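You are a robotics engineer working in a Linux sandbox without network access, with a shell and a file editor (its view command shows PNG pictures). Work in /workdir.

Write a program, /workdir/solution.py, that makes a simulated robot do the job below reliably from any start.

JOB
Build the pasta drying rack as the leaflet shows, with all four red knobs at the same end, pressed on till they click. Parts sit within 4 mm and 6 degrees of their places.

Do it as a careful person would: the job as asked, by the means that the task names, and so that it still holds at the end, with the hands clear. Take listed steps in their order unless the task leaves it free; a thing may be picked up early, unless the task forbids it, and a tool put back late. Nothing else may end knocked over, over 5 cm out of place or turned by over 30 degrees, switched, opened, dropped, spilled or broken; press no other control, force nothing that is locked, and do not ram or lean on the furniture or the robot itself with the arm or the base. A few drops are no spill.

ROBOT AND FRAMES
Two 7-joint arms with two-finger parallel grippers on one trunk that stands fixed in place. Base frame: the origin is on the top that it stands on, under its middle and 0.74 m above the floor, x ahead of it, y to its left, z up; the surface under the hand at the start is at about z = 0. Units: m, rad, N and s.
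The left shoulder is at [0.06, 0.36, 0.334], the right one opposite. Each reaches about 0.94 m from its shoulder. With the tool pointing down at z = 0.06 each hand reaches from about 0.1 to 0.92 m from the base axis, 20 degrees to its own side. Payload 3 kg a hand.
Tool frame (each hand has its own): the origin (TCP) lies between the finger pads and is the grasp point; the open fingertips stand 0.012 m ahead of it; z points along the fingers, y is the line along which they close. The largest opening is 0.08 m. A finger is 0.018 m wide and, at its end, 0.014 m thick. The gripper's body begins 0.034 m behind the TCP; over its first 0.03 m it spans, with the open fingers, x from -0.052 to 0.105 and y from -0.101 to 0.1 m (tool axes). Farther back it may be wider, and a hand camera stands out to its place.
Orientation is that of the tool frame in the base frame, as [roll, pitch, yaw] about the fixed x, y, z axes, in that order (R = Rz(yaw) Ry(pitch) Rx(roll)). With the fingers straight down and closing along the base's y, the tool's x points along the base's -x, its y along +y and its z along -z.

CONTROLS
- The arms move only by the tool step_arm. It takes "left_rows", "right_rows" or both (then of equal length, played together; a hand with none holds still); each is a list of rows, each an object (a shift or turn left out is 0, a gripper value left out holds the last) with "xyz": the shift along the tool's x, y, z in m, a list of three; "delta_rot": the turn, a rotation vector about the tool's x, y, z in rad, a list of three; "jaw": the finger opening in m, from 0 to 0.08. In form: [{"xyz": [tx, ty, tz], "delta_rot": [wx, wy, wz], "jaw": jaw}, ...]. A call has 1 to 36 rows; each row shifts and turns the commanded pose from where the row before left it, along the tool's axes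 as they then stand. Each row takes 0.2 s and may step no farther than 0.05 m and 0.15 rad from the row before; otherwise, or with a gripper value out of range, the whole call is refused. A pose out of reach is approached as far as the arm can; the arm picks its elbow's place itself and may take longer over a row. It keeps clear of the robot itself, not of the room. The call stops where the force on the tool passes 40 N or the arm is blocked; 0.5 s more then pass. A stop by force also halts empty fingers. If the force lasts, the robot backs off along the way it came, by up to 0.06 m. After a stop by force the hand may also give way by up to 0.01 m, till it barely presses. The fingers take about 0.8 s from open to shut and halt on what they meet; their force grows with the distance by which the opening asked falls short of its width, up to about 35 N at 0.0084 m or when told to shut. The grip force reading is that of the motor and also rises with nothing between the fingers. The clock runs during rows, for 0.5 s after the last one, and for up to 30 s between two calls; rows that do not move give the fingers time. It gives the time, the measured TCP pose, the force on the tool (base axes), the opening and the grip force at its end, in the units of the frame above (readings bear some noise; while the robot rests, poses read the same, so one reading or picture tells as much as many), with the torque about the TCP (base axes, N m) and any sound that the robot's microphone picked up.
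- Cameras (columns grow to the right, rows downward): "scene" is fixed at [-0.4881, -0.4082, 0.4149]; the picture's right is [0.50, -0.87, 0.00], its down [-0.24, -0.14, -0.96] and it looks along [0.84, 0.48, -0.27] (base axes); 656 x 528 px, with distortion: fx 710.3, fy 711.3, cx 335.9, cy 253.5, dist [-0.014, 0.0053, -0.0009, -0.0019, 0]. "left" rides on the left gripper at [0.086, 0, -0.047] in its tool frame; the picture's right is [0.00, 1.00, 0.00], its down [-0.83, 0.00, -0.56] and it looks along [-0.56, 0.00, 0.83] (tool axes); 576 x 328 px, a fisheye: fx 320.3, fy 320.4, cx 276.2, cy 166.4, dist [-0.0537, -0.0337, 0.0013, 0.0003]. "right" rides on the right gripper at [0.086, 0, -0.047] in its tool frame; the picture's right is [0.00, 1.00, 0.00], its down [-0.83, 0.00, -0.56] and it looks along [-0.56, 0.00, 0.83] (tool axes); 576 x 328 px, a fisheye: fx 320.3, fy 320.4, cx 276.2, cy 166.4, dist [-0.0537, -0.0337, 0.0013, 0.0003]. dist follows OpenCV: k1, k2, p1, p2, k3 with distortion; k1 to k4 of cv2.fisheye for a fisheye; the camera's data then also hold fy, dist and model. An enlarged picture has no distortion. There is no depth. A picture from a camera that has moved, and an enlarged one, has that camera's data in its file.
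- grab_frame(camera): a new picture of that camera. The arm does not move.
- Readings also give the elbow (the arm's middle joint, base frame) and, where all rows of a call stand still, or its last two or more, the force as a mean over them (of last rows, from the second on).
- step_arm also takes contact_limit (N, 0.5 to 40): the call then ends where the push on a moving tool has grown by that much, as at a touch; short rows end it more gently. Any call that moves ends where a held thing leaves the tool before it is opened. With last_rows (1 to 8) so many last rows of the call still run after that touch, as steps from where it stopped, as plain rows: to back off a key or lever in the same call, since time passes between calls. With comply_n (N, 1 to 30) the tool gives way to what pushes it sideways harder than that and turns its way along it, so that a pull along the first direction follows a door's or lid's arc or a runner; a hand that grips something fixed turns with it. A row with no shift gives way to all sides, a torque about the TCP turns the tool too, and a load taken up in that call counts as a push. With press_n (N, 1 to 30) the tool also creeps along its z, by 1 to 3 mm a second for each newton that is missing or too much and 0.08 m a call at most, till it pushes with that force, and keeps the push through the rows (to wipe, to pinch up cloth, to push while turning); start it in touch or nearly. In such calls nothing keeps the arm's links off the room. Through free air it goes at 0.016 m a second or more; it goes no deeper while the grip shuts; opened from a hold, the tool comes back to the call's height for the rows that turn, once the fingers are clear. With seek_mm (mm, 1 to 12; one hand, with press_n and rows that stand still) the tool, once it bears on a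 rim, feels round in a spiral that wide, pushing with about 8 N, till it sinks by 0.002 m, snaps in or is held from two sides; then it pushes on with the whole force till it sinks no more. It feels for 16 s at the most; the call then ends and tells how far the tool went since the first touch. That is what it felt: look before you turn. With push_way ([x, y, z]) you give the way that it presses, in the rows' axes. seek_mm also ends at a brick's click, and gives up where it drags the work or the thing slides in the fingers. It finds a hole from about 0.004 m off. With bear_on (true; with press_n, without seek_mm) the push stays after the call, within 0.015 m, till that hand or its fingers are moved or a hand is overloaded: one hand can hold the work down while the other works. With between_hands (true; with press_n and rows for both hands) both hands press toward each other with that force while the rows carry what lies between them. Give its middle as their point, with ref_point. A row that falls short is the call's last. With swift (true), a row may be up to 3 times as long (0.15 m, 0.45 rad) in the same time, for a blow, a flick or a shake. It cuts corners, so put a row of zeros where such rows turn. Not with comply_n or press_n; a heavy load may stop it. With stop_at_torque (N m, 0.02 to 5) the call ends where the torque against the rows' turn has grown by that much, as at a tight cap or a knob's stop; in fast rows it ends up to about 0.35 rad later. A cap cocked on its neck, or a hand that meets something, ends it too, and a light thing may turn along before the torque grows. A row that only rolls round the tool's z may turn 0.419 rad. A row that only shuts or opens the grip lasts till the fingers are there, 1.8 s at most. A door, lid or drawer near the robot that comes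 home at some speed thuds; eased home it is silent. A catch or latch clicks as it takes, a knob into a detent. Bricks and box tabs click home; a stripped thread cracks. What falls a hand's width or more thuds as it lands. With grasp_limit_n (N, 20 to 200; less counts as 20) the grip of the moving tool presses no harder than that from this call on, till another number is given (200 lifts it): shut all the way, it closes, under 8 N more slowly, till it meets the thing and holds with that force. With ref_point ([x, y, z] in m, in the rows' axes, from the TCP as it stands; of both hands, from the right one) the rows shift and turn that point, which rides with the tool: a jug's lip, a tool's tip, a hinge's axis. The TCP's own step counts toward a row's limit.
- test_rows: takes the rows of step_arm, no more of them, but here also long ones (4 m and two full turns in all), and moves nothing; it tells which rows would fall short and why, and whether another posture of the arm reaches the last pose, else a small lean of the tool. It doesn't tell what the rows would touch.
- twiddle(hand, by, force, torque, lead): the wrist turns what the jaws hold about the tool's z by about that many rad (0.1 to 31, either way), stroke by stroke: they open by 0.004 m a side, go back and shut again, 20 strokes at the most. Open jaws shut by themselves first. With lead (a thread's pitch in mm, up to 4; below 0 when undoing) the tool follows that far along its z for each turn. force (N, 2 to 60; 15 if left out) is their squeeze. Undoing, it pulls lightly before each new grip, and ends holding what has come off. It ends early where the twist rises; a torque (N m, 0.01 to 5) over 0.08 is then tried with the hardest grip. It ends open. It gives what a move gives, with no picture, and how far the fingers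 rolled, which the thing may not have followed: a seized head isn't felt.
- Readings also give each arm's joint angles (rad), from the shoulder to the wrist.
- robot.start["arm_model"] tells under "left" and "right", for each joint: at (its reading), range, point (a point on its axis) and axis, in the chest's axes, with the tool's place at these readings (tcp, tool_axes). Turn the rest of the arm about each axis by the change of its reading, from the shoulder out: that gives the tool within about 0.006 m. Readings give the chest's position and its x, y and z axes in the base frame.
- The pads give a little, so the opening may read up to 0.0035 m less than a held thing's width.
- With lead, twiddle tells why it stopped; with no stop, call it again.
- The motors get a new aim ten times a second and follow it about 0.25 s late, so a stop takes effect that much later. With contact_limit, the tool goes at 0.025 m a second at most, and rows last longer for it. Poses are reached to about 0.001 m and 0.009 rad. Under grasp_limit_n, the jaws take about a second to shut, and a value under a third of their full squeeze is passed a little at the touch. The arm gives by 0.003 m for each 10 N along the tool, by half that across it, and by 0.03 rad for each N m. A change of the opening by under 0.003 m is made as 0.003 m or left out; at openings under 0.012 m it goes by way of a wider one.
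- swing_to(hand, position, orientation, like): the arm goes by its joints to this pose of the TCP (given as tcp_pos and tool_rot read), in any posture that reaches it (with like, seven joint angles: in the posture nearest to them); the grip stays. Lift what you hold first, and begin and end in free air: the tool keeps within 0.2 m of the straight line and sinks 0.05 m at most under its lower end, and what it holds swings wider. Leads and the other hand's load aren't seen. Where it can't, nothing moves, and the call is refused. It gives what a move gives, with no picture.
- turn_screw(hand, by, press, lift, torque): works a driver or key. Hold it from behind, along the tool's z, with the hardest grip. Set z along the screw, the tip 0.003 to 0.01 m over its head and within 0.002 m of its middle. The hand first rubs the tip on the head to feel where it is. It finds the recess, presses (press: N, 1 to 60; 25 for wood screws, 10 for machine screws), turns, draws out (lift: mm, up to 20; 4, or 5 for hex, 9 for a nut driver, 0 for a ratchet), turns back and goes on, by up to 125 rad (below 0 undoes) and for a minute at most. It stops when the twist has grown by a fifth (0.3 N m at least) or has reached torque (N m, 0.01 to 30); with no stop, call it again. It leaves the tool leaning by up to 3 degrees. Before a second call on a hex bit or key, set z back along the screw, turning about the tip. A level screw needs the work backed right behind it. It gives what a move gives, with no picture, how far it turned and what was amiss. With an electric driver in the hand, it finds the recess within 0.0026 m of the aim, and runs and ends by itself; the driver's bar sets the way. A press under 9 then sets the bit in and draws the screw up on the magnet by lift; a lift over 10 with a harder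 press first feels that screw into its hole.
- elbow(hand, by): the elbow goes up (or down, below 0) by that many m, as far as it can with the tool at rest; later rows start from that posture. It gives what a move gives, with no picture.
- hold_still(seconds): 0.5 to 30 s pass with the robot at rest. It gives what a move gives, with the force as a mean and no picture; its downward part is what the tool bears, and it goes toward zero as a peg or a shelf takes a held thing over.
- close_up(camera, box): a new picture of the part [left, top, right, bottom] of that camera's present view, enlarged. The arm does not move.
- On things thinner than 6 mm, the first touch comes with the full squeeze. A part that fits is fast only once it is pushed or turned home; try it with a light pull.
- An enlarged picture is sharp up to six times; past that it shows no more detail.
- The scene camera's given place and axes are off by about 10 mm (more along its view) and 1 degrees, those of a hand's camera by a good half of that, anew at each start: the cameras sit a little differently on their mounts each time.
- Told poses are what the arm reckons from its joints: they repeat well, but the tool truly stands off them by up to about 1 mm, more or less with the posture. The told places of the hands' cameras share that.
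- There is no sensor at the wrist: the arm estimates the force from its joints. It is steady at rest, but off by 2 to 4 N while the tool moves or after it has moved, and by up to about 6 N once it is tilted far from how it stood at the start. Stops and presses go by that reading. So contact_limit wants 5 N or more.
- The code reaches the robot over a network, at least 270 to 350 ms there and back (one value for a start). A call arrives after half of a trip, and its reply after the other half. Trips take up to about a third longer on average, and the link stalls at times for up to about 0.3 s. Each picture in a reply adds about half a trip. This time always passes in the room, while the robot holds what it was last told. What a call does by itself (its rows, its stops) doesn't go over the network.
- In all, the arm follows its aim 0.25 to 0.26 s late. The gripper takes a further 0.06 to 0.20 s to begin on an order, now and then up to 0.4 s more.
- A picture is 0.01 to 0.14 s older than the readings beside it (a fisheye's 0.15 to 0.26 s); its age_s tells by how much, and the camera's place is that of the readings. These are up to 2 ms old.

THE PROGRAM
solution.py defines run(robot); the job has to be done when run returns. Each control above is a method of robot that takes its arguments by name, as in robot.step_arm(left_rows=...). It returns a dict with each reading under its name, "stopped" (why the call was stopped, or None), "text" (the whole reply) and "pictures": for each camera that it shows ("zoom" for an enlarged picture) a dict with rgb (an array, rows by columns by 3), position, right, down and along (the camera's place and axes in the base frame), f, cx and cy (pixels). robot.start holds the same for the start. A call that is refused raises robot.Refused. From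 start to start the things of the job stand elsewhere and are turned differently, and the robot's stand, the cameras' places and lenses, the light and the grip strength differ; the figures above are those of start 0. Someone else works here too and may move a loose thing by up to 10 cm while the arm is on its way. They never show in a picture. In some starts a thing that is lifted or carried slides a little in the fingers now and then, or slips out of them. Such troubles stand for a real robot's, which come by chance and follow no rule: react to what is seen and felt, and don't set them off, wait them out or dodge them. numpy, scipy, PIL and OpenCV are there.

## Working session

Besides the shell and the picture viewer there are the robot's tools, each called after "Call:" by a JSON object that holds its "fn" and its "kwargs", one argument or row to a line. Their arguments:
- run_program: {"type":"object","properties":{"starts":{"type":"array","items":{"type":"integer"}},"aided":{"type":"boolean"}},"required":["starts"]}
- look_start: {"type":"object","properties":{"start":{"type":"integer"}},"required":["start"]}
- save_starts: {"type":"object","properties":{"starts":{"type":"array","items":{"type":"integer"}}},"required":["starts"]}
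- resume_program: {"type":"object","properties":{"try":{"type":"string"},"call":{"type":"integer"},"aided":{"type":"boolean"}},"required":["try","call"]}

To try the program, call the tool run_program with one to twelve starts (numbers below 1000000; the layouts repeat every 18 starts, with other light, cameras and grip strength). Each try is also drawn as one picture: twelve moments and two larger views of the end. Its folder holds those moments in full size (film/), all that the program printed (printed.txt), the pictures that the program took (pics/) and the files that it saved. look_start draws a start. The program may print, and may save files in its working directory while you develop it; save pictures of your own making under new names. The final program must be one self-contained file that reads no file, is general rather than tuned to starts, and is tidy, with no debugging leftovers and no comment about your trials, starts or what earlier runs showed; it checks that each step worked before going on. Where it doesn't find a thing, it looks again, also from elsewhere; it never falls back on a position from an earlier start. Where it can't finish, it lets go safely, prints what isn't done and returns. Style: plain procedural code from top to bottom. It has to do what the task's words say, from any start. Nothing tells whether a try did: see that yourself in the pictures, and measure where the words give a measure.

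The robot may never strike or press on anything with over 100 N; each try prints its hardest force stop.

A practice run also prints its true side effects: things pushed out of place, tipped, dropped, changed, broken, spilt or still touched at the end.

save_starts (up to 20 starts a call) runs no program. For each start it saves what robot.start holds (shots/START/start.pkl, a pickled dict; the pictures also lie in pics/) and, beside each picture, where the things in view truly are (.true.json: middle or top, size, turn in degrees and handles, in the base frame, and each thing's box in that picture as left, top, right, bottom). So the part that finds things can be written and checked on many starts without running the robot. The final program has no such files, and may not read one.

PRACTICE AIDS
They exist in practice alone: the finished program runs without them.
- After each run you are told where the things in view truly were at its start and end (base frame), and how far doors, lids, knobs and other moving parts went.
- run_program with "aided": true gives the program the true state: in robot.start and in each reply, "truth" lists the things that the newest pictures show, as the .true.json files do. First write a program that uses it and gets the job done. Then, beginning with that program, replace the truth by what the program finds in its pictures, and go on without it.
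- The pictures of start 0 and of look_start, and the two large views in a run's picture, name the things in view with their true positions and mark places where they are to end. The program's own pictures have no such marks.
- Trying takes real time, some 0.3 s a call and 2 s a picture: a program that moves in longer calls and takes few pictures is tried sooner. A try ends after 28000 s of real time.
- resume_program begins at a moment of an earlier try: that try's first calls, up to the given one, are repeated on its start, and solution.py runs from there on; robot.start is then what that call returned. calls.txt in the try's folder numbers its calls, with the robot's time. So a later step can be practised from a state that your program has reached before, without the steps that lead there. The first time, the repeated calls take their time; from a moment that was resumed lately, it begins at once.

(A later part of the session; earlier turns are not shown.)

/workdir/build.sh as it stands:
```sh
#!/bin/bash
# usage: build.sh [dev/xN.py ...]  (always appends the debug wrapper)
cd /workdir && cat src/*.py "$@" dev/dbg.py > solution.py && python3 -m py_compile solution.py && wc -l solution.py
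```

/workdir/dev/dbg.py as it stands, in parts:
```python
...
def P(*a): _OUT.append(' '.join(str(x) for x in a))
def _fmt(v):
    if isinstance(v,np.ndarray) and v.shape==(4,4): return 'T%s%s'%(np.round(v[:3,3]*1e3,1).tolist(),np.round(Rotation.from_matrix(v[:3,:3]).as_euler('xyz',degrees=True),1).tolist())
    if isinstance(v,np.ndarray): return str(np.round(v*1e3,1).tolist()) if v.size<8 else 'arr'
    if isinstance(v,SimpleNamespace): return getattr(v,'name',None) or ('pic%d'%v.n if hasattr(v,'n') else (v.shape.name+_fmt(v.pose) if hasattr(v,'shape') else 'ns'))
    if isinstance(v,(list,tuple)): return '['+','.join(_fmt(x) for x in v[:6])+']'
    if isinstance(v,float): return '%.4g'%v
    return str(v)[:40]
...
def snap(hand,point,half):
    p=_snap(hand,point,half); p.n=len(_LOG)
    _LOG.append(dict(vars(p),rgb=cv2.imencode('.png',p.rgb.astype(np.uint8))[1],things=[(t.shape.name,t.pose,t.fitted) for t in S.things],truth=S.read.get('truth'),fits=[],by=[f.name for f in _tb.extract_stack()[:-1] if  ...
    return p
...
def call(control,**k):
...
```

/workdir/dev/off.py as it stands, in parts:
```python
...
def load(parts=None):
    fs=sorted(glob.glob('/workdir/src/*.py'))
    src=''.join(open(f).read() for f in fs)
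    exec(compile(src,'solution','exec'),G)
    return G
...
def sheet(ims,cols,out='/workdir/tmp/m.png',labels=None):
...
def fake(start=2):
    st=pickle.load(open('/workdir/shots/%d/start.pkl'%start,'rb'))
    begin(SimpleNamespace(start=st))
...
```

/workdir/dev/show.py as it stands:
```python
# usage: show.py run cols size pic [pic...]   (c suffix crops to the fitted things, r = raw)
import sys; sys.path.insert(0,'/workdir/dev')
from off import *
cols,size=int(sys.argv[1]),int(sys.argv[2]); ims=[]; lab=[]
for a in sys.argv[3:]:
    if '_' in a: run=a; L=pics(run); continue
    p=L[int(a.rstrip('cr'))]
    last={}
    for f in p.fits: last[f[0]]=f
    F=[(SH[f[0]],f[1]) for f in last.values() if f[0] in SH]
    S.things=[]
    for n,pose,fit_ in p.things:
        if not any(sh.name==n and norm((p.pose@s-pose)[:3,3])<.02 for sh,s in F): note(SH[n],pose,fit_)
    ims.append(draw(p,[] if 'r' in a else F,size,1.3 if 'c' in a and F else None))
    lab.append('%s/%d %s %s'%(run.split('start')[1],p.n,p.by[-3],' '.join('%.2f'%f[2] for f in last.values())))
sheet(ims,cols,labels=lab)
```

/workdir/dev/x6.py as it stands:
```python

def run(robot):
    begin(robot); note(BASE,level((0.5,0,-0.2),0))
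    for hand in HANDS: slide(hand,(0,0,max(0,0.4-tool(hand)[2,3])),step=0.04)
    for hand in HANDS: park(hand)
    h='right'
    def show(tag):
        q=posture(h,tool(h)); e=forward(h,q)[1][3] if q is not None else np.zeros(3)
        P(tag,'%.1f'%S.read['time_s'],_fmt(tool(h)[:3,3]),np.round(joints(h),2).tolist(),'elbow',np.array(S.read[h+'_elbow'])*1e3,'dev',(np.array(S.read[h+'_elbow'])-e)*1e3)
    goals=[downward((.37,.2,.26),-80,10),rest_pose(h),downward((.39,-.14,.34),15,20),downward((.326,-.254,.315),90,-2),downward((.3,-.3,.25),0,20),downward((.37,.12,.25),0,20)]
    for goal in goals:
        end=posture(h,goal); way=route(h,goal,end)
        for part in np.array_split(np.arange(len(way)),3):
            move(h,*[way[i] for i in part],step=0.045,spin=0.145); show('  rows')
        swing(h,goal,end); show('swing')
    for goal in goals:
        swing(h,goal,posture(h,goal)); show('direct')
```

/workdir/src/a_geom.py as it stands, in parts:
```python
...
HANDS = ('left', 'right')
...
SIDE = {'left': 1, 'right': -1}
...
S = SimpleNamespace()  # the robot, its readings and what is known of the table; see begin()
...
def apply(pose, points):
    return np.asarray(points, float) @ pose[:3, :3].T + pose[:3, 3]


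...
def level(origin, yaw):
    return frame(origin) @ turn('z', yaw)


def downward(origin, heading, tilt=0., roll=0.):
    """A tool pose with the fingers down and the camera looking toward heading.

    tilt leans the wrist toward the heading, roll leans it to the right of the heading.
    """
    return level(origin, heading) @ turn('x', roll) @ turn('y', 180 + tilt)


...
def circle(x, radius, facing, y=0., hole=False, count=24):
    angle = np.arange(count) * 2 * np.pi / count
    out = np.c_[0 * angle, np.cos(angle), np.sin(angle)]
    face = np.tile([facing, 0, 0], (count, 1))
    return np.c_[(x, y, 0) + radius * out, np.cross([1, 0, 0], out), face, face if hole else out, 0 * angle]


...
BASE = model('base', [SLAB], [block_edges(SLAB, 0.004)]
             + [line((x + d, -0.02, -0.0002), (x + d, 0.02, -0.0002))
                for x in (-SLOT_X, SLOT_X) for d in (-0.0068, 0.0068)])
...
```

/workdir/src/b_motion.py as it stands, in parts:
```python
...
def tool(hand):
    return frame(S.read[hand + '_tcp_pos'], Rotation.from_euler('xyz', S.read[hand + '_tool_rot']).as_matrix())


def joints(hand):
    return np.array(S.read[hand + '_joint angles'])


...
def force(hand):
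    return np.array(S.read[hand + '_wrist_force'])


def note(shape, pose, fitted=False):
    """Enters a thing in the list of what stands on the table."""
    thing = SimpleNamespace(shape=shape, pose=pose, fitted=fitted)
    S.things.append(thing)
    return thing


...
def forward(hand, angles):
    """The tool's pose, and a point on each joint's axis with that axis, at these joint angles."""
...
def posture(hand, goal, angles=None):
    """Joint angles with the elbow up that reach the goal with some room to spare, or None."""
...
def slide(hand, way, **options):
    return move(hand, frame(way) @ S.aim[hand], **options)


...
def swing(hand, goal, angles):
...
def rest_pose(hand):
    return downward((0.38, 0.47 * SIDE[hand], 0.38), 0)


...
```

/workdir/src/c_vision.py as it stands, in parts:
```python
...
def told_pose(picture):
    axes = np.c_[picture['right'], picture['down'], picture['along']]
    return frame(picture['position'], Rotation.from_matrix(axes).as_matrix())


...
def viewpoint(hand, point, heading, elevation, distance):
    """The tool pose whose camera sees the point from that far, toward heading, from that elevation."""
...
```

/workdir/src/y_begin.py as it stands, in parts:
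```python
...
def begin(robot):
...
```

```bash
cd /workdir && cat runs/013_start20/trace.txt; cat runs/013_start20/calls.txt | head -20; ls runs/011_start19 runs/011_start19/film; cat tmp/ov.txt | head -40
```

```text
most recent call last):
  File "solution.py", line 1272, in run
    try: _run(robot)
         ~~~~^^^^^^^
  File "solution.py", line 1215, in run
    end=posture(h,goal); way=route(h,goal,end)
                             ~~~~~^^^^^^^^^^^^
  File "solution.py", line 407, in route
    at_start, at_end = room(start) - 0.002, room(end) - 0.002
                                            ~~~~^^^^^
  File "solution.py", line 394, in room
    return clearance(hand, angles, around, opening(hand), S.held[hand])
  File "solution.py", line 313, in clearance
    pose, points, _ = forward(hand, angles)
                      ~~~~~~~^^^^^^^^^^^^^^
  File "solution.py", line 260, in forward
    for axis, point, angle in zip(arm.axes, arm.points, angles - arm.at):
                                                        ~~~~~~~^~~~~~~~
TypeError: unsupported operand type(s) for -: 'NoneType' and 'float'

real 9 cpu 0 pics 0
1 1.1 s step_arm
2 2.4 s step_arm
3 2.8 s test_rows
4 6.8 s step_arm
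5 8.5 s swing_to
6 8.9 s test_rows
7 10.6 s step_arm
8 12.0 s swing_to
runs/011_start19:
calls.txt
film
film.png
log.pkl
pics
printed.txt
solution.py
trace.txt

runs/011_start19/film:
00_0s.png
01_16s.png
02_33s.png
03_50s.png
04_94s.png
05_118s.png
06_144s.png
07_172s.png
08_203s.png
09_239s.png
10_285s.png
11_332s.png
0 cam [-0.4881 -0.4082  0.4149] [ 0.8354  0.4765 -0.274 ] 710.3 (528, 656, 3) (328, 576, 3) 320.3 fisheye L [0.4747, 0.4418, 0.3083] R [0.4848, -0.0139, 0.2883] [-0.0, 0.0, 0.3339]
     pasta rack base [0.238, 0.144, 0.019] [0.25, 0.12, 0.037] 61.0 0
     flour tray [0.372, -0.082, 0.018] [0.13, 0.05, 0.016] 171.0 0
     rack upright [0.278, -0.21, 0.094] [0.012, 0.17, 0.168] -90.0 0
     rack upright [0.278, -0.275, 0.094] [0.012, 0.17, 0.168] -90.0 0
     drying rod [0.196, 0.512, 0.027] [0.019, 0.019, 0.222] -178.0 90
     drying rod [0.246, 0.514, 0.027] [0.019, 0.019, 0.222] -178.0 90
     drying rod [0.297, 0.515, 0.027] [0.019, 0.019, 0.222] -178.0 90
     drying rod [0.346, 0.517, 0.027] [0.019, 0.019, 0.222] 2.0 90
     rod knob [0.193, -0.065, 0.021] [0.022, 0.022, 0.02] 0.0 90
     rod knob [0.193, -0.125, 0.021] [0.022, 0.022, 0.02] 0.0 90
     rod knob [0.253, -0.065, 0.021] [0.022, 0.022, 0.02] 0.0 90
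     rod knob [0.253, -0.125, 0.021] [0.022, 0.022, 0.02] 0.0 90
     pasta rack leaflet [0.547, 0.342, 0.133] [0.42, 0.193, 0.265] -95.0 0
     rod board [0.271, 0.514, 0.014] [0.27, 0.22, 0.028] -88.0 0
     upright board [0.278, -0.165, 0.015] [0.28, 0.24, 0.03] -90.0 0
1 cam [-0.0088 -0.063   1.0645] [ 0.2865  0.119  -0.9507] 584.2 (528, 656, 3) (328, 576, 3) 320.3 fisheye L [0.5272, 0.282, 0.3245] R [0.5526, -0.09, 0.3297] [0.0001, 0.0, 0.3339]
     pasta rack base [0.352, 0.095, 0.019] [0.25, 0.12, 0.037] -175.0 0
     flour tray [0.425, -0.042, 0.018] [0.13, 0.05, 0.016] 167.0 0
     rack upright [0.388, -0.209, 0.094] [0.012, 0.17, 0.168] -74.0 0
     rack upright [0.407, -0.272, 0.094] [0.012, 0.17, 0.168] -74.0 0
     drying rod [0.237, 0.499, 0.027] [0.019, 0.019, 0.222] 157.0 90
     drying rod [0.284, 0.479, 0.027] [0.019, 0.019, 0.222] 157.0 90
     drying rod [0.331, 0.46, 0.027] [0.019, 0.019, 0.222] 157.0 90
     drying rod [0.376, 0.44, 0.027] [0.019, 0.019, 0.222] -23.0 90
     rod knob [0.266, -0.094, 0.021] [0.022, 0.022, 0.02] 16.0 90
     rod knob [0.283, -0.152, 0.021] [0.022, 0.022, 0.02] 16.0 90
     rod knob [0.323, -0.077, 0.021] [0.022, 0.022, 0.02] 16.0 90
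     rod knob [0.34, -0.135, 0.021] [0.022, 0.022, 0.02] 16.0 90
     pasta rack leaflet [0.596, 0.356, 0.133] [0.42, 0.193, 0.265] -90.0 0
     upright board [0.376, -0.166, 0.015] [0.28, 0.24, 0.03] -74.0 0
     rod board [0.307, 0.47, 0.014] [0.27, 0.22, 0.028] -113.0 0
2 cam [-1.7000e-02 -2.0000e-04  1.1177e+00] [ 0.2553 -0.015  -0.9667] 608.4 (528, 656, 3) (328, 576, 3) 320.3 fisheye L [0.557, 0.0575, 0.3001] R [0.4644, -0.361, 0.3249] [0.0, -0.0001, 0.3341]
     pasta rack base [0.237, -0.005, 0.019] [0.25, 0.12, 0.037] 51.0 0
     flour tray [0.393, -0.261, 0.018] [0.13, 0.05, 0.016] -94.0 0
     rack upright [0.315, -0.362, 0.094] [0.012, 0.17, 0.168] -94.0 0
     rack upright [0.31, -0.427, 0.094] [0.012, 0.17, 0.168] -94.0 0
     drying rod [0.242, 0.364, 0.027] [0.019, 0.019, 0.222] 168.0 90
     drying rod [0.291, 0.354, 0.027] [0.019, 0.019, 0.222] 168.0 90
     drying rod [0.34, 0.343, 0.027] [0.019, 0.019, 0.222] 168.0 90
```

View /workdir/start0/pics/000_scene.png

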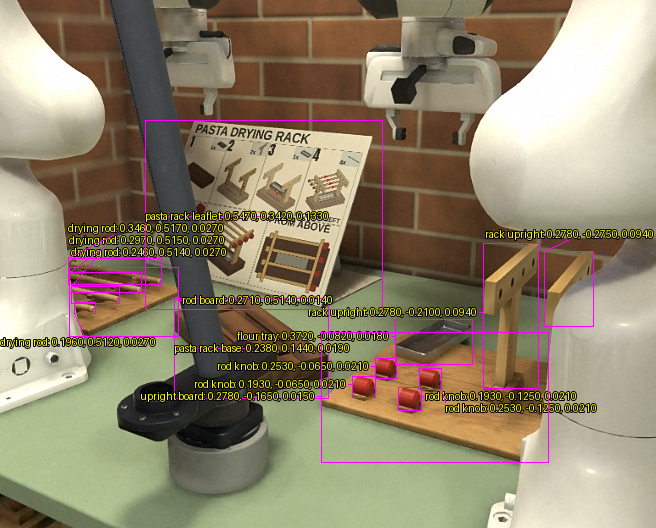

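View /workdir/tmp/ov0.png

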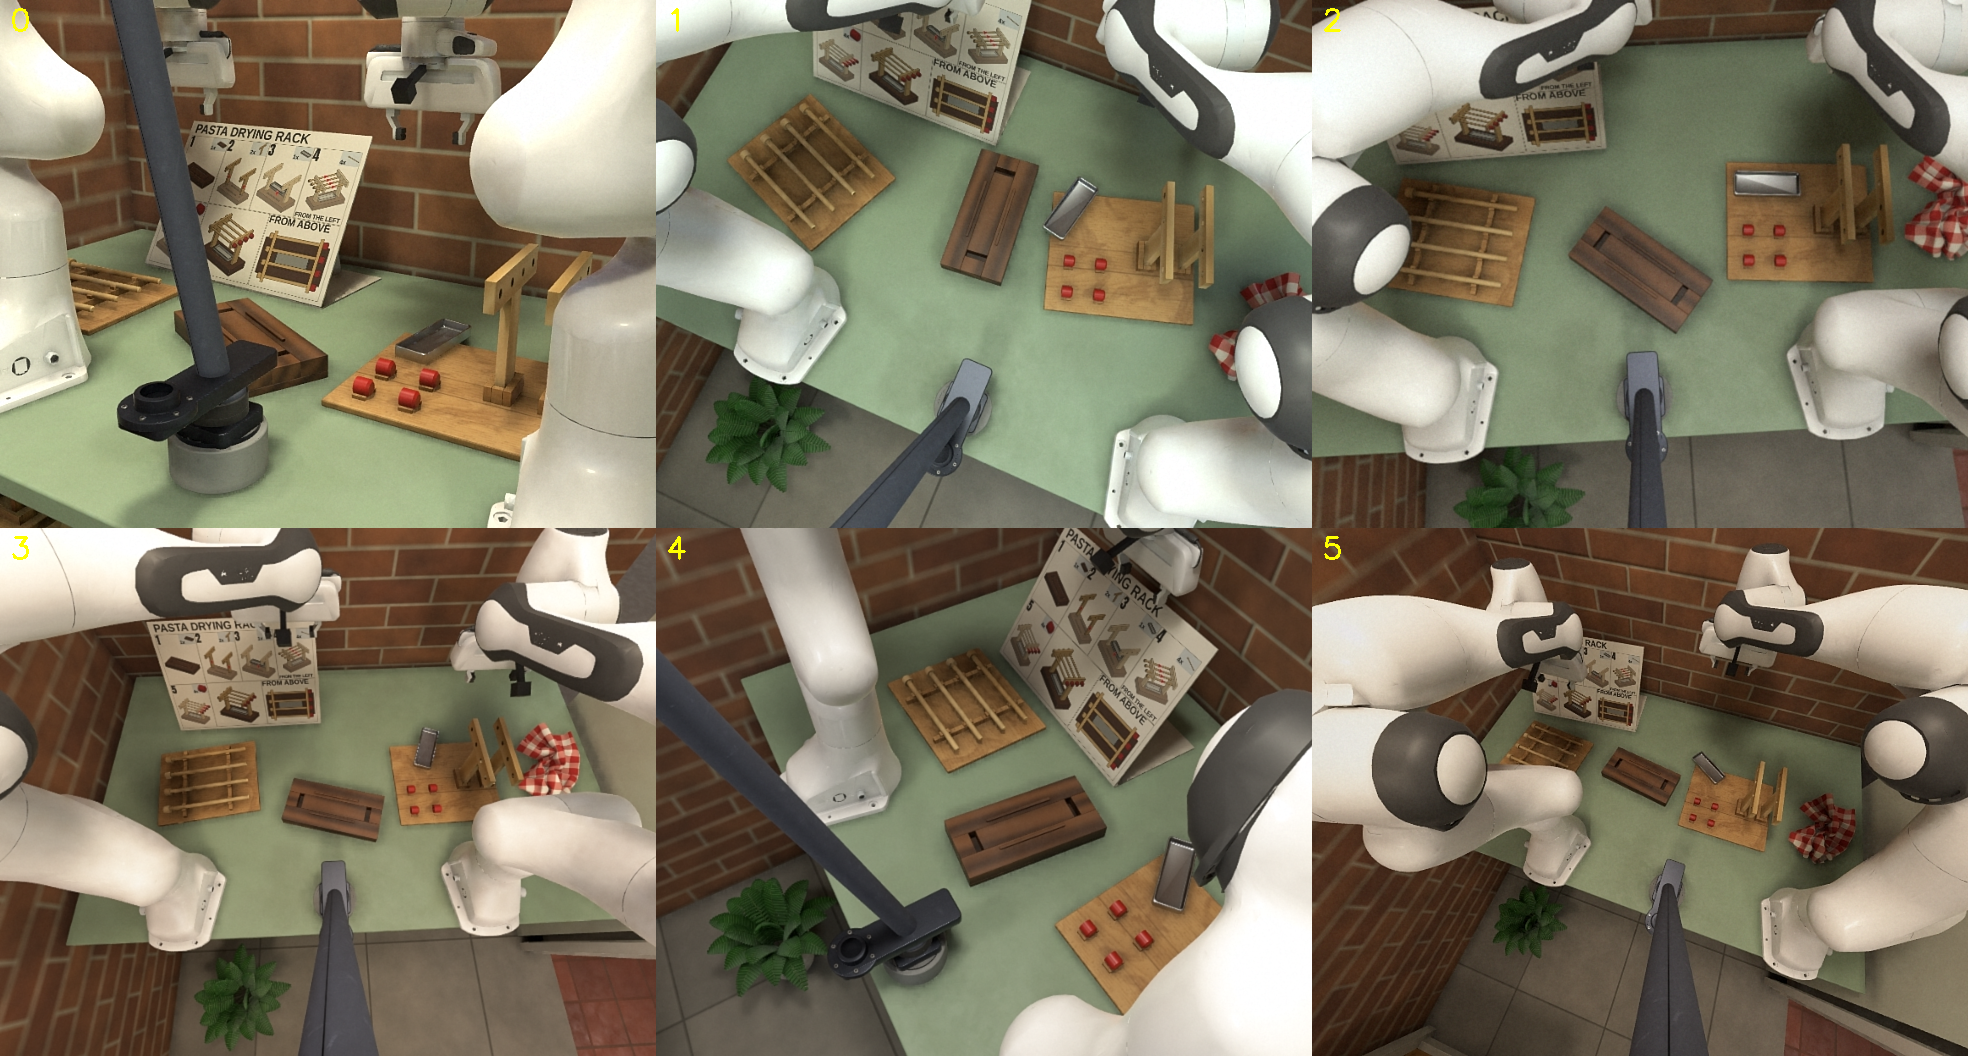

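```bash
cd /workdir && sed -i 's/downward((.37,.2,.26),-80,10)/downward((.37,.1,.26),80,10)/' dev/x6.py && cat > tmp/h1.py <<'E'
import sys; sys.path.insert(0,'/workdir/dev')
from off import *
fake(2)
h='right'
for g in [downward((.37,.1,.26),80,10),rest_pose(h),downward((.39,-.14,.34),15,20),downward((.326,-.254,.315),90,-2),downward((.3,-.3,.25),0,20),downward((.37,.12,.25),0,20)]: print(posture(h,g))
for h in HANDS: print(S.arm[h].low,S.arm[h].high); print(S.arm[h].at); print(S.arm[h].points); print(S.arm[h].axes)
L=pickle.load(open('/workdir/tmp/layouts.pkl','rb'))
print(type(L), L[0] if not isinstance(L,dict) else L[list(L)[0]])
E
python3 tmp/h1.py; ./build.sh dev/x6.py
```

```text
[ 0.995  0.183  0.003  1.996 -0.075  1.125 -0.36 ]
[-0.331 -0.699  0.     2.589  0.     1.252 -0.331]
[ 0.548 -0.253 -0.006  2.285  0.094  1.446  0.253]
[ 0.362 -0.872 -0.001  2.859  0.035  1.143 -1.224]
[ 0.199 -0.645 -0.003  2.853  0.068  1.277  0.166]
[ 0.924  0.274 -0.009  1.901  0.298  1.201  0.774]
[-2.822 -1.688 -2.822  0.145 -2.822 -0.536 -3.608] [2.822 1.688 2.822 2.997 2.822 3.084 2.037]
[ 0.46   0.131  0.089  1.988 -0.012  1.023  0.556]
[[0.06  0.36  0.   ]
 [0.06  0.36  0.   ]
 [0.097 0.342 0.313]
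 [0.167 0.299 0.303]
 [0.482 0.104 0.173]
 [0.482 0.104 0.173]
 [0.557 0.058 0.066]]
[[ 0.     0.    -1.   ]
 [ 0.444  0.896  0.   ]
 [-0.117  0.058 -0.991]
 [ 0.521  0.853 -0.012]
 [-0.725  0.45   0.521]
 [ 0.527  0.85  -0.001]
 [ 0.     0.001  1.   ]]
[-2.822 -1.688 -2.822  0.145 -2.822 -0.536 -3.608] [2.822 1.688 2.822 2.997 2.822 3.084 2.037]
[-0.029 -0.428  0.026  2.531  0.01   1.039 -0.012]
[[ 0.06  -0.36   0.   ]
 [ 0.06  -0.36   0.   ]
 [-0.071 -0.356  0.287]
 [ 0.004 -0.356  0.322]
 [ 0.377 -0.36   0.198]
 [ 0.377 -0.36   0.198]
 [ 0.465 -0.361  0.091]]
[[ 0.     0.     1.   ]
 [ 0.029  1.     0.   ]
 [-0.415  0.012  0.91 ]
 [ 0.005  1.    -0.011]
 [ 0.861 -0.01  -0.508]
 [ 0.011  1.    -0.002]
 [-0.    -0.002 -1.   ]]
<class 'dict'> [{'name': 'pasta rack base', 'centre': [0.238, 0.144, 0.019], 'size': [0.25, 0.12, 0.037], 'yaw': 61.0, 'tilt': 0, 'foot_top_z': [0.0, 0.037], 'box': [289, -153, 558, 24]}, {'name': 'flour tray', 'centre': [0.372, -0.082, 0.018], 'size': [0.13, 0.05, 0.016], 'yaw': 171.0, 'tilt': 0, 'foot_top_z': [0.01, 0.026], 'box': [153, -104, 238, 25]}, {'name': 'rack upright', 'centre': [0.278, -0.21, 0.094], 'size': [0.012, 0.17, 0.168], 'yaw': -90.0, 'tilt': 0, 'foot_top_z': [0.01, 0.178], 'box': [-16, -127, 135, 22]}, {'name': 'rack upright', 'centre': [0.278, -0.275, 0.094], 'size': [0.012, 0.17, 0.168], 'yaw': -90.0, 'tilt': 0, 'foot_top_z': [0.01, 0.178], 'box': [-15, -98, 86, 21]}, {'name': 'drying rod', 'centre': [0.196, 0.512, 0.027], 'size': [0.019, 0.019, 0.222], 'yaw': -178.0, 'tilt': 90, 'foot_top_z': [0.016, 0.038]}, {'name': 'drying rod', 'centre': [0.246, 0.514, 0.027], 'size': [0.019, 0.019, 0.222], 'yaw': -178.0, 'tilt': 90, 'foot_top_z': [0.016, 0.038]}, {'name': 'drying rod', 'centre': [0.297, 0.515, 0.027], 'size': [0.019,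 0.019, 0.222], 'yaw': -178.0, 'tilt': 90, 'foot_top_z': [0.016, 0.038], 'box': [553, -8, 560, 3]}, {'name': 'drying rod', 'centre': [0.346, 0.517, 0.027], 'size': [0.019, 0.019, 0.222], 'yaw': 2.0, 'tilt': 90, 'foot_top_z': [0.016, 0.038], 'box': [556, 18, 575, 41]}, {'name': 'rod knob', 'centre': [0.193, -0.065, 0.021], 'size': [0.022, 0.022, 0.02], 'yaw': 0.0, 'tilt': 90, 'foot_top_z': [0.007, 0.034]}, {'name': 'rod knob', 'centre': [0.193, -0.125, 0.021], 'size': [0.022, 0.022, 0.02], 'yaw': 0.0, 'tilt': 90, 'foot_top_z': [0.007, 0.034]}, {'name': 'rod knob', 'centre': [0.253, -0.065, 0.021], 'size': [0.022, 0.022, 0.02], 'yaw': 0.0, 'tilt': 90, 'foot_top_z': [0.007, 0.034], 'box': [204, -141, 235, -124]}, {'name': 'rod knob', 'centre': [0.253, -0.125, 0.021], 'size': [0.022, 0.022, 0.02], 'yaw': 0.0, 'tilt': 90, 'foot_top_z': [0.007, 0.034], 'box': [144, -133, 184, -110]}, {'name': 'pasta rack leaflet', 'centre': [0.547, 0.342, 0.133], 'size': [0.42, 0.193, 0.265], 'yaw': -95.0, 'tilt': 0, 'foot_top_z': [0.0, 0.265], 'box': [359, 16, 588, 373]}, {'name': 'rod board', 'centre': [0.271, 0.514, 0.014], 'size': [0.27, 0.22, 0.028], 'yaw': -88.0, 'tilt': 0, 'foot_top_z': [0.0, 0.028], 'box': [488, -78, 582, 62]}, {'name': 'upright board', 'centre': [0.278, -0.165, 0.015], 'size': [0.28, 0.24, 0.03], 'yaw': -90.0, 'tilt': 0, 'foot_top_z': [0.0, 0.03], 'box': [-3, -153, 267, 46]}]
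1277 solution.py
```

Call:
{"fn": "run_program", "kwargs": {
  "starts": [20],
  "aided": true
}}

```text
start 20: the program ran to its end; ended at 79 s after 44 calls; force stops 0; side effects: none; picture: runs/014_start20/film.png
truly, at the start (base frame, m): pasta rack base middle [0.237, -0.005, 0.019], turned 51.0 degrees; flour tray middle [0.393, -0.261, 0.018], turned -94.0 degrees; rack upright middle [0.315, -0.362, 0.094], turned -94.0 degrees; rack upright middle [0.31, -0.427, 0.094], turned -94.0 degrees; drying rod middle [0.242, 0.364, 0.027], turned 168.0 degrees; drying rod middle [0.291, 0.354, 0.027], turned 168.0 degrees; drying rod middle [0.34, 0.343, 0.027], turned 168.0 degrees; drying rod middle [0.389, 0.332, 0.027], turned -12.0 degrees; rod knob middle [0.242, -0.211, 0.021], turned -5.0 degrees; rod knob middle [0.237, -0.271, 0.021], turned -5.0 degrees; rod knob middle [0.301, -0.216, 0.021], turned -5.0 degrees; rod knob middle [0.297, -0.276, 0.021], turned -5.0 degrees; pasta rack leaflet middle [0.582, 0.263, 0.133], turned -88.0 degrees; upright board middle [0.319, -0.318, 0.015], turned -94.0 degrees; gingham napkin middle [0.326, -0.618, 0.021], its own corners [[0.291, -0.567, 0.0], [0.237, -0.638, 0.0], [0.437, -0.716, 0.0], [0.397, -0.549, 0.0]], 32% lying open
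truly, at the end (base frame, m): pasta rack base middle [0.237, -0.005, 0.019], turned 51.0 degrees; flour tray middle [0.393, -0.261, 0.018], turned -94.0 degrees; rack upright middle [0.315, -0.362, 0.094], turned -94.0 degrees; rack upright middle [0.31, -0.427, 0.094], turned -94.0 degrees; drying rod middle [0.242, 0.364, 0.027], turned 168.0 degrees; drying rod middle [0.291, 0.354, 0.027], turned 168.0 degrees; drying rod middle [0.34, 0.343, 0.027], turned 168.0 degrees; drying rod middle [0.389, 0.332, 0.027], turned -12.0 degrees; rod knob middle [0.242, -0.211, 0.021], turned -5.0 degrees; rod knob middle [0.237, -0.271, 0.021], turned -5.0 degrees; rod knob middle [0.301, -0.216, 0.021], turned -5.0 degrees; rod knob middle [0.297, -0.276, 0.021], turned -5.0 degrees; pasta rack leaflet middle [0.582, 0.263, 0.133], turned -88.0 degrees; rod board middle [0.315, 0.348, 0.014], turned -102.0 degrees
```

```bash
cd /workdir && cat runs/014_start20/trace.txt | sed 's/  */ /g'
```

```text
 rows 14.4 [474.6, -303.8, 363.9] [-0.06, -0.39, 0.19, 2.38, 0.04, 1.21, -0.4] elbow [ 16.1 -341. 657. ] dev [-2.8 25. -0.8]
 rows 17.1 [470.1, -77.7, 318.4] [0.17, -0.08, 0.45, 2.17, -0.02, 1.16, -0.38] elbow [ 102.9 -316.9 655.1] dev [-5.8 8.3 0.2]
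 rows 19.6 [370.1, 100.4, 260.3] [0.41, 0.23, 0.63, 1.99, -0.22, 1.15, -0.26] elbow [ 166. -262. 627.] dev [ 30.5 -18.9 -2.3]
swing 21.6 [369.5, 99.8, 260.1] [0.96, 0.18, 0.04, 2.0, -0.08, 1.13, -0.36] elbow [ 137. -245. 629.9] dev [ 1.6 -1.3 0.4]
 rows 24.9 [484.3, -143.7, 333.9] [0.66, -0.16, -0.17, 2.22, -0.08, 1.18, -0.32] elbow [ 92.9 -352.1 658.9] dev [ 4. -7.5 0.1]
 rows 27.4 [465.8, -333.2, 368.1] [0.47, -0.46, -0.34, 2.4, -0.19, 1.23, -0.19] elbow [ 10.1 -415.9 652. ] dev [ 6.4 -51.6 -3.5]
 rows 29.2 [379.6, -470.4, 379.8] [0.2, -0.78, -0.44, 2.58, -0.31, 1.31, -0.04] elbow [ -99. -428.1 610.9] dev [ -26. -114. -17.6]
swing 31.2 [379.8, -470.3, 379.9] [-0.32, -0.7, -0.01, 2.59, -0.01, 1.25, -0.32] elbow [ -73.9 -317.1 629. ] dev [-1.2 -2.8 0.3]
 rows 33.0 [417.5, -368.9, 371.3] [-0.19, -0.56, 0.13, 2.48, 0.09, 1.32, -0.2] elbow [ -34.1 -331.8 645.9] dev [ 1.1 24.9 -0.3]
 rows 34.6 [421.9, -254.8, 357.6] [-0.07, -0.42, 0.29, 2.38, 0.17, 1.4, -0.04] elbow [ 5. -332.9 654.9] dev [-8.3 39.8 -1.9]
 rows 36.3 [390.1, -139.9, 339.7] [0.04, -0.28, 0.46, 2.28, 0.19, 1.46, 0.16] elbow [ 41. -323.9 658.1] dev [-20.1 36.1 -2.3]
swing 38.1 [389.9, -140.0, 339.9] [0.53, -0.25, 0.01, 2.28, 0.09, 1.45, 0.25] elbow [ 59.9 -359.1 661. ] dev [-1.1 1. 0.6]
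 rows 40.4 [369.8, -183.0, 341.1] [0.56, -0.46, -0.07, 2.48, 0.05, 1.35, -0.22] elbow [ 6.9 -399.9 654. ] dev [ 4.5 -8.8 0.2]
 rows 42.2 [347.5, -221.2, 333.1] [0.6, -0.67, -0.16, 2.66, -0.04, 1.25, -0.64] elbow [ -43.2 -445.1 631.8] dev [ 14.7 -31.3 -1.8]
 rows 44.1 [326.2, -254.0, 314.9] [0.62, -0.9, -0.26, 2.86, -0.18, 1.16, -1.04] elbow [ -88. -491.9 593.1] dev [ 28.9 -64.9 -7. ]
swing 45.6 [326.3, -253.9, 314.9] [0.37, -0.87, -0.01, 2.86, 0.03, 1.14, -1.22] elbow [-115. -430.1 601. ] dev [ 1.1 -3.2 0.4]
 rows 47.9 [319.6, -271.8, 289.4] [0.23, -0.79, 0.07, 2.86, 0.1, 1.19, -0.77] elbow [-104.9 -392. 614.2] dev [-4.9 17.9 0. ]
 rows 49.7 [310.0, -288.1, 266.4] [0.09, -0.72, 0.16, 2.85, 0.16, 1.25, -0.32] elbow [ -86.9 -360. 626. ] dev [-7.8 35.2 -1.2]
 rows 51.4 [299.9, -300.3, 249.9] [-0.02, -0.66, 0.22, 2.85, 0.19, 1.3, 0.04] elbow [ -69. -338.9 633.2] dev [-7.9 45.6 -3. ]
swing 52.9 [300.1, -300.4, 250.4] [0.19, -0.65, 0.0, 2.85, 0.07, 1.28, 0.16] elbow [ -61.9 -384. 636. ] dev [-0.3 0.6 0.1]
 rows 55.8 [381.1, -162.4, 282.4] [0.31, -0.28, 0.16, 2.47, 0.21, 1.26, 0.36] elbow [ 46. -350.9 660. ] dev [-6.6 14.1 -0.3]
 rows 57.6 [400.0, -25.1, 277.1] [0.41, -0.0, 0.29, 2.19, 0.23, 1.22, 0.59] elbow [ 122.1 -307. 649.9] dev [-0.2 0.7 -0.2]
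 rows 59.7 [369.4, 119.7, 249.8] [0.56, 0.29, 0.39, 1.91, 0.18, 1.18, 0.86] elbow [ 182.1 -247. 614.9] dev [ 22.6 -17.8 -1.1]
swing 61.4 [370.7, 119.5, 250.5] [0.9, 0.28, 0.02, 1.9, 0.29, 1.21, 0.78] elbow [ 162. -229.9 615.9] dev [ 1.4 -1.2 0.5]
direct 64.7 [370.2, 100.2, 260.4] [0.93, 0.18, 0.07, 1.99, -0.09, 1.13, -0.35] elbow [ 138.2 -244.8 630.1] dev [ 2.8 -1.2 0.6]
direct 67.8 [379.7, -469.9, 379.6] [-0.32, -0.7, -0.01, 2.59, -0.01, 1.25, -0.32] elbow [ -75.1 -316.8 628.2] dev [-1.2 -2.7 0. ]
direct 70.3 [389.7, -139.9, 339.9] [0.53, -0.25, 0.01, 2.28, 0.09, 1.45, 0.25] elbow [ 59.9 -359. 661.1] dev [-1.2 1.1 0.7]
direct 73.3 [326.3, -253.7, 314.8] [0.37, -0.87, -0.01, 2.86, 0.02, 1.14, -1.22] elbow [-115.9 -429.8 600.1] dev [ 0.5 -2.6 -0.3]
direct 76.3 [299.8, -299.7, 250.0] [0.19, -0.65, 0.01, 2.85, 0.08, 1.28, 0.17] elbow [ -62.1 -383.1 635.9] dev [-0.6 1.9 -0.1]
direct 79.0 [369.9, 120.2, 249.5] [0.91, 0.27, 0.01, 1.9, 0.29, 1.2, 0.78] elbow [ 161.2 -230.1 616. ] dev [ 1.6 -0.9 0. ]
real 61 cpu 0 pics 0
```

```bash
cd /workdir && cat > dev/x6.py <<'E'

def run(robot):
    begin(robot); note(BASE,level((0.5,0,-0.2),0))
    for hand in HANDS: slide(hand,(0,0,max(0,0.4-tool(hand)[2,3])),step=0.04)
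    for h in HANDS:
        g=downward((.4,.33*SIDE[h],.4),0); swing(h,g,posture(h,g))
    for h in HANDS:
        g=viewpoint(h,np.array((.36,.40*SIDE[h],0)),0,90,.55); g[1,3]=.36*SIDE[h]; swing(h,g,posture(h,g))
        snap(h,np.array((.36,.62*SIDE[h],0)),.39)
        call('grab_frame',camera=h)
    h='right'
    for y in np.arange(-.38,-.50,-.005):
        g=downward((.38,y,.38),0); q=posture(h,g); ok=swing(h,g,q); pts,ax=forward(h,q)[1:]
        P(round(y,3),ok,force(h),_fmt(pts[4]),ax[5]*100)
        if norm(force(h))>8 or not ok: break
E
./build.sh dev/x6.py; python3 - <<'E'
import pickle, numpy as np
L=pickle.load(open('/workdir/tmp/layouts.pkl','rb'))
for k,v in L.items():
    print(k,[(t['name'].split()[-1][:6]+t['name'][0],t['centre'][:2],t.get('yaw')) for t in v if any(w in t['name'] for w in ('leaflet','board','napkin','base'))])
E
```

```text
1275 solution.py
0 [('basep', [0.238, 0.144], 61.0), ('leaflep', [0.547, 0.342], -95.0), ('boardr', [0.271, 0.514], -88.0), ('boardu', [0.278, -0.165], -90.0)]
1 [('basep', [0.352, 0.095], -175.0), ('leaflep', [0.596, 0.356], -90.0), ('boardu', [0.376, -0.166], -74.0), ('boardr', [0.307, 0.47], -113.0)]
2 [('basep', [0.237, -0.005], 51.0), ('leaflep', [0.582, 0.263], -88.0), ('boardu', [0.319, -0.318], -94.0), ('napking', [0.326, -0.618], None)]
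3 [('basep', [0.229, -0.007], -105.0), ('boardu', [0.303, -0.318], -89.0), ('leaflep', [0.606, 0.233], -89.0), ('napking', [0.326, -0.618], None)]
4 [('basep', [0.256, 0.103], 174.0), ('leaflep', [0.543, 0.317], -90.0), ('boardr', [0.304, 0.42], -89.0)]
5 [('basep', [0.337, 0.195], -99.0), ('leaflep', [0.596, 0.498], -85.0), ('boardr', [0.32, 0.555], -96.0), ('boardu', [0.328, -0.115], -90.0)]
6 [('basep', [0.243, 0.104], 42.0), ('leaflep', [0.579, 0.34], -86.0), ('boardr', [0.301, 0.428], -78.0)]
7 [('basep', [0.258, 0.034], 0.0), ('leaflep', [0.567, 0.323], -84.0), ('boardu', [0.323, -0.205], -93.0)]
8 [('basep', [0.291, 0.128], 93.0), ('leaflep', [0.581, 0.361], -82.0), ('boardu', [0.328, -0.165], -90.0), ('boardr', [0.315, 0.495], -95.0)]
9 [('basep', [0.191, 0.157], -166.0), ('leaflep', [0.574, 0.363], -91.0), ('boardu', [0.345, -0.163], -107.0), ('boardr', [0.325, 0.43], -100.0)]
10 [('basep', [0.136, 0.159], 180.0), ('leaflep', [0.553, 0.433], -90.0), ('boardr', [0.269, 0.479], -85.0)]
11 [('basep', [0.317, 0.15], -97.0), ('leaflep', [0.609, 0.427], -91.0), ('boardr', [0.326, 0.466], -75.0), ('boardu', [0.317, -0.153], -89.0)]
12 [('basep', [0.246, 0.094], -175.0), ('leaflep', [0.607, 0.304], -88.0), ('boardu', [0.325, -0.213], -86.0), ('boardr', [0.332, 0.359], -81.0), ('napking', [0.326, -0.518], None)]
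13 [('basep', [0.241, -0.017], 144.0), ('leaflep', [0.574, 0.194], -89.0), ('boardu', [0.326, -0.304], -85.0), ('boardr', [0.329, 0.296], -92.0)]
14 [('basep', [0.256, 0.154], 14.0), ('leaflep', [0.585, 0.349], -91.0), ('boardu', [0.408, -0.157], -72.0), ('boardr', [0.313, 0.411], -80.0)]
15 [('basep', [0.339, -0.02], 0.0), ('leaflep', [0.597, 0.302], -93.0)]
16 [('basep', [0.228, -0.006], -1.0), ('leaflep', [0.602, 0.263], -92.0), ('boardu', [0.383, -0.317], -84.0), ('napking', [0.326, -0.618], None)]
17 [('basep', [0.215, 0.112], 165.0), ('leaflep', [0.544, 0.343], -95.0), ('boardr', [0.297, 0.391], -89.0), ('boardu', [0.304, -0.213], -94.0)]
```

Call:
{"fn": "run_program", "kwargs": {
  "starts": [23],
  "aided": true
}}

```text
start 23: the program ran to its end; ended at 40 s after 32 calls; force stops 0; side effects: none; picture: runs/015_start23/film.png
truly, at the start (base frame, m): pasta rack base middle [0.337, 0.195, 0.019], turned -99.0 degrees; flour tray middle [0.442, -0.021, 0.018], turned -126.0 degrees; rack upright middle [0.328, -0.16, 0.094], turned -90.0 degrees; rack upright middle [0.328, -0.225, 0.094], turned -90.0 degrees; drying rod middle [0.245, 0.563, 0.027], turned 174.0 degrees; drying rod middle [0.295, 0.557, 0.027], turned 174.0 degrees; drying rod middle [0.346, 0.552, 0.027], turned 174.0 degrees; drying rod middle [0.395, 0.547, 0.027], turned -6.0 degrees; rod knob middle [0.243, -0.015, 0.021], turned 0.0 degrees; rod knob middle [0.243, -0.075, 0.021], turned 0.0 degrees; rod knob middle [0.303, -0.015, 0.021], turned 0.0 degrees; rod knob middle [0.303, -0.075, 0.021], turned 0.0 degrees; pasta rack leaflet middle [0.596, 0.498, 0.133], turned -85.0 degrees; rod board middle [0.32, 0.555, 0.014], turned -96.0 degrees
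truly, at the end (base frame, m): pasta rack base middle [0.337, 0.195, 0.019], turned -99.0 degrees; flour tray middle [0.442, -0.021, 0.018], turned -126.0 degrees; rack upright middle [0.328, -0.16, 0.094], turned -90.0 degrees; rack upright middle [0.328, -0.225, 0.094], turned -90.0 degrees; drying rod middle [0.245, 0.563, 0.027], turned 174.0 degrees; drying rod middle [0.295, 0.557, 0.027], turned 174.0 degrees; drying rod middle [0.346, 0.552, 0.027], turned 174.0 degrees; drying rod middle [0.395, 0.547, 0.027], turned -6.0 degrees; rod knob middle [0.243, -0.015, 0.021], turned 0.0 degrees; rod knob middle [0.243, -0.075, 0.021], turned 0.0 degrees; rod knob middle [0.303, -0.015, 0.021], turned 0.0 degrees; rod knob middle [0.303, -0.075, 0.021], turned 0.0 degrees; gingham napkin middle [0.326, -0.418, 0.021], its own corners [[0.291, -0.367, 0.0], [0.237, -0.438, 0.0], [0.437, -0.516, 0.0], [0.397, -0.349, 0.0]], 32% lying open; pasta rack leaflet middle [0.596, 0.498, 0.133], turned -85.0 degrees
```

```bash
cd /workdir && cat runs/015_start23/trace.txt | sed 's/  */ /g' | tail -12; ls runs/015_start23/pics | head -20; python3 dev/show.py 2 600 015_start23 0r 1r
```

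```text
-0.44 True [ 1.9 1.2 -0.2] [294.6, -418.6, 587.0] [24.2 97. 0. ]
-0.445 True [ 1.9 -0.3 0.1] [295.0, -422.4, 587.0] [25.7 96.7 0. ]
-0.45 True [-0.7 0. -0.2] [295.3, -426.1, 587.0] [27.1 96.3 0. ]
-0.455 True [-0.7 0.5 0.3] [295.7, -429.9, 587.0] [28.4 95.9 0. ]
-0.46 True [1.3 0.1 0.2] [296.0, -433.7, 587.0] [29.8 95.5 0. ]
-0.465 True [0.5 0.7 0. ] [296.4, -437.5, 587.0] [31.2 95. 0. ]
-0.47 True [-0.1 1.2 -0.3] [296.8, -441.4, 587.0] [32.5 94.6 0. ]
-0.475 True [-0.3 1.9 -1.7] [297.2, -445.2, 587.0] [33.8 94.1 0. ]
-0.48 True [ 1.8 5.3 -1.6] [297.6, -449.1, 587.0] [35.1 93.6 0. ]
 #32 39.4s swing_to r F[-0.1 20.2 -2.2] M[-0.86, 0.35, -0.17] p[379.9, -480.1, 378.1] w80.0
-0.485 True [-0.1 20.2 -2.2] [298.0, -453.0, 587.0] [36.4 93.2 0. ]
real 32 cpu 0 pics 2
000_left.json
000_left.png
000_right.json
000_right.png
000_scene.json
000_scene.png
007_zoom.json
007_zoom.png
008_left.json
008_left.png
011_zoom.json
011_zoom.png
012_right.json
012_right.png
```

View /workdir/tmp/m.png

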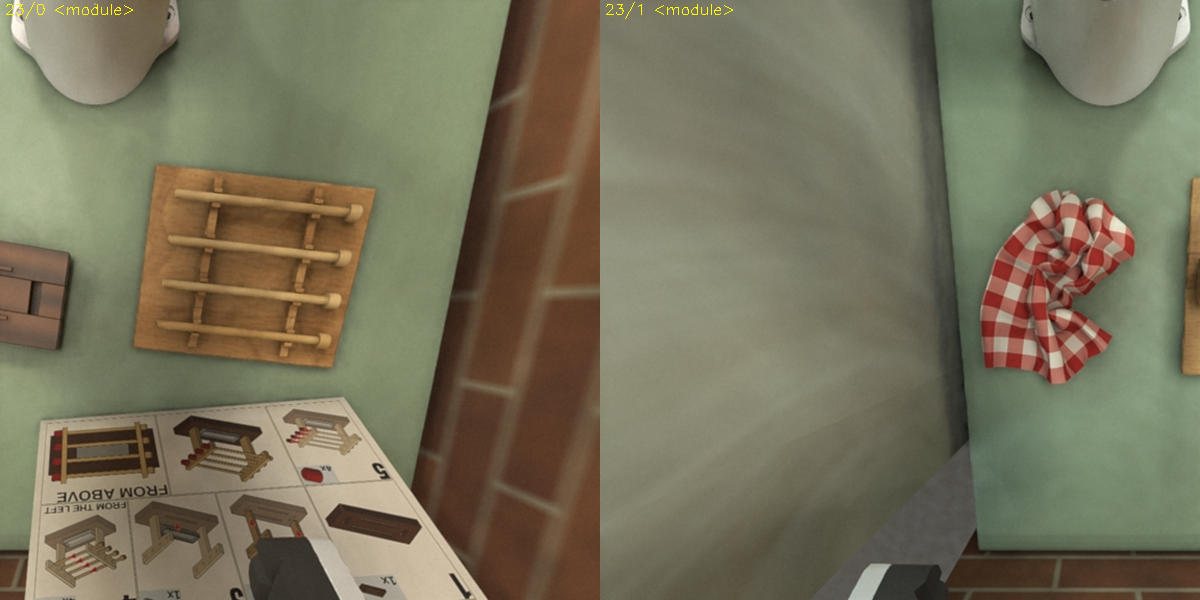

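```bash
cd /workdir && cat > dev/x6.py <<'E'

def run(robot):
    begin(robot); note(BASE,level((0.5,0,-0.2),0))
    for hand in HANDS: slide(hand,(0,0,max(0,0.4-tool(hand)[2,3])),step=0.04)
    for h in HANDS:
        g=downward((.4,.33*SIDE[h],.4),0); swing(h,g,posture(h,g))
    for h in HANDS:
        g=viewpoint(h,np.array((.38,.36*SIDE[h],0)),0,90,.55); swing(h,g,posture(h,g))
        snap(h,np.array((.42,.56*SIDE[h],0)),.42)
    if abs(robot.start['left_tcp_pos'][1]-0.0575)<0.01:
        h='left'
        g=downward((.3,.5,.25),0,30); swing(h,g,posture(h,g))
        slide(h,(0,.25,0),step=.01,contact_limit=7); P(_fmt(tool(h)),force(h)); slide(h,(0,-.05,0))
E
./build.sh dev/x6.py; cat > tmp/h2.py <<'E'
import sys; sys.path.insert(0,'/workdir/dev')
from off import *
def balls(pose,points,axes):
    shoulder,elbow,wrist=points[0],points[3],points[4]
    fore=axes[4]*np.sign(axes[4]@(wrist-elbow))
    links=((shoulder*(1,1,.2),shoulder,.075),(shoulder-.07*axes[1],shoulder+.07*axes[1],.065),(shoulder,points[2],.065),
      (elbow-.055*axes[3],elbow+.055*axes[3],.062),(wrist-.33*fore,wrist,.06),(wrist-.2*fore,wrist-.08*axes[5],.055),
      (apply(pose,(0,0,-.14)),apply(pose,(0,0,-.26)),.05))
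    return np.vstack([np.linspace(a,b,5) for a,b,_ in links]),np.repeat([r for *_,r in links],5)
ims=[]
for s in (2,3,5,8):
    fake(s); p=S.lens['scene']; im=np.ascontiguousarray(p['rgb'][...,::-1]); C=inv(told_pose(p))
    for h in HANDS:
        B,R=balls(*forward(h,joints(h)))
        for b,r in zip(apply(C,B),R):
            if b[2]>.1: cv2.circle(im,(int(b[0]/b[2]*p['f']+p['cx']),int(b[1]/b[2]*p['f']+p['cy'])),int(r/b[2]*p['f']),(255,0,0),1)
    ims.append(im)
sheet(ims,2)
E
python3 tmp/h2.py
```

```text
1273 solution.py
```

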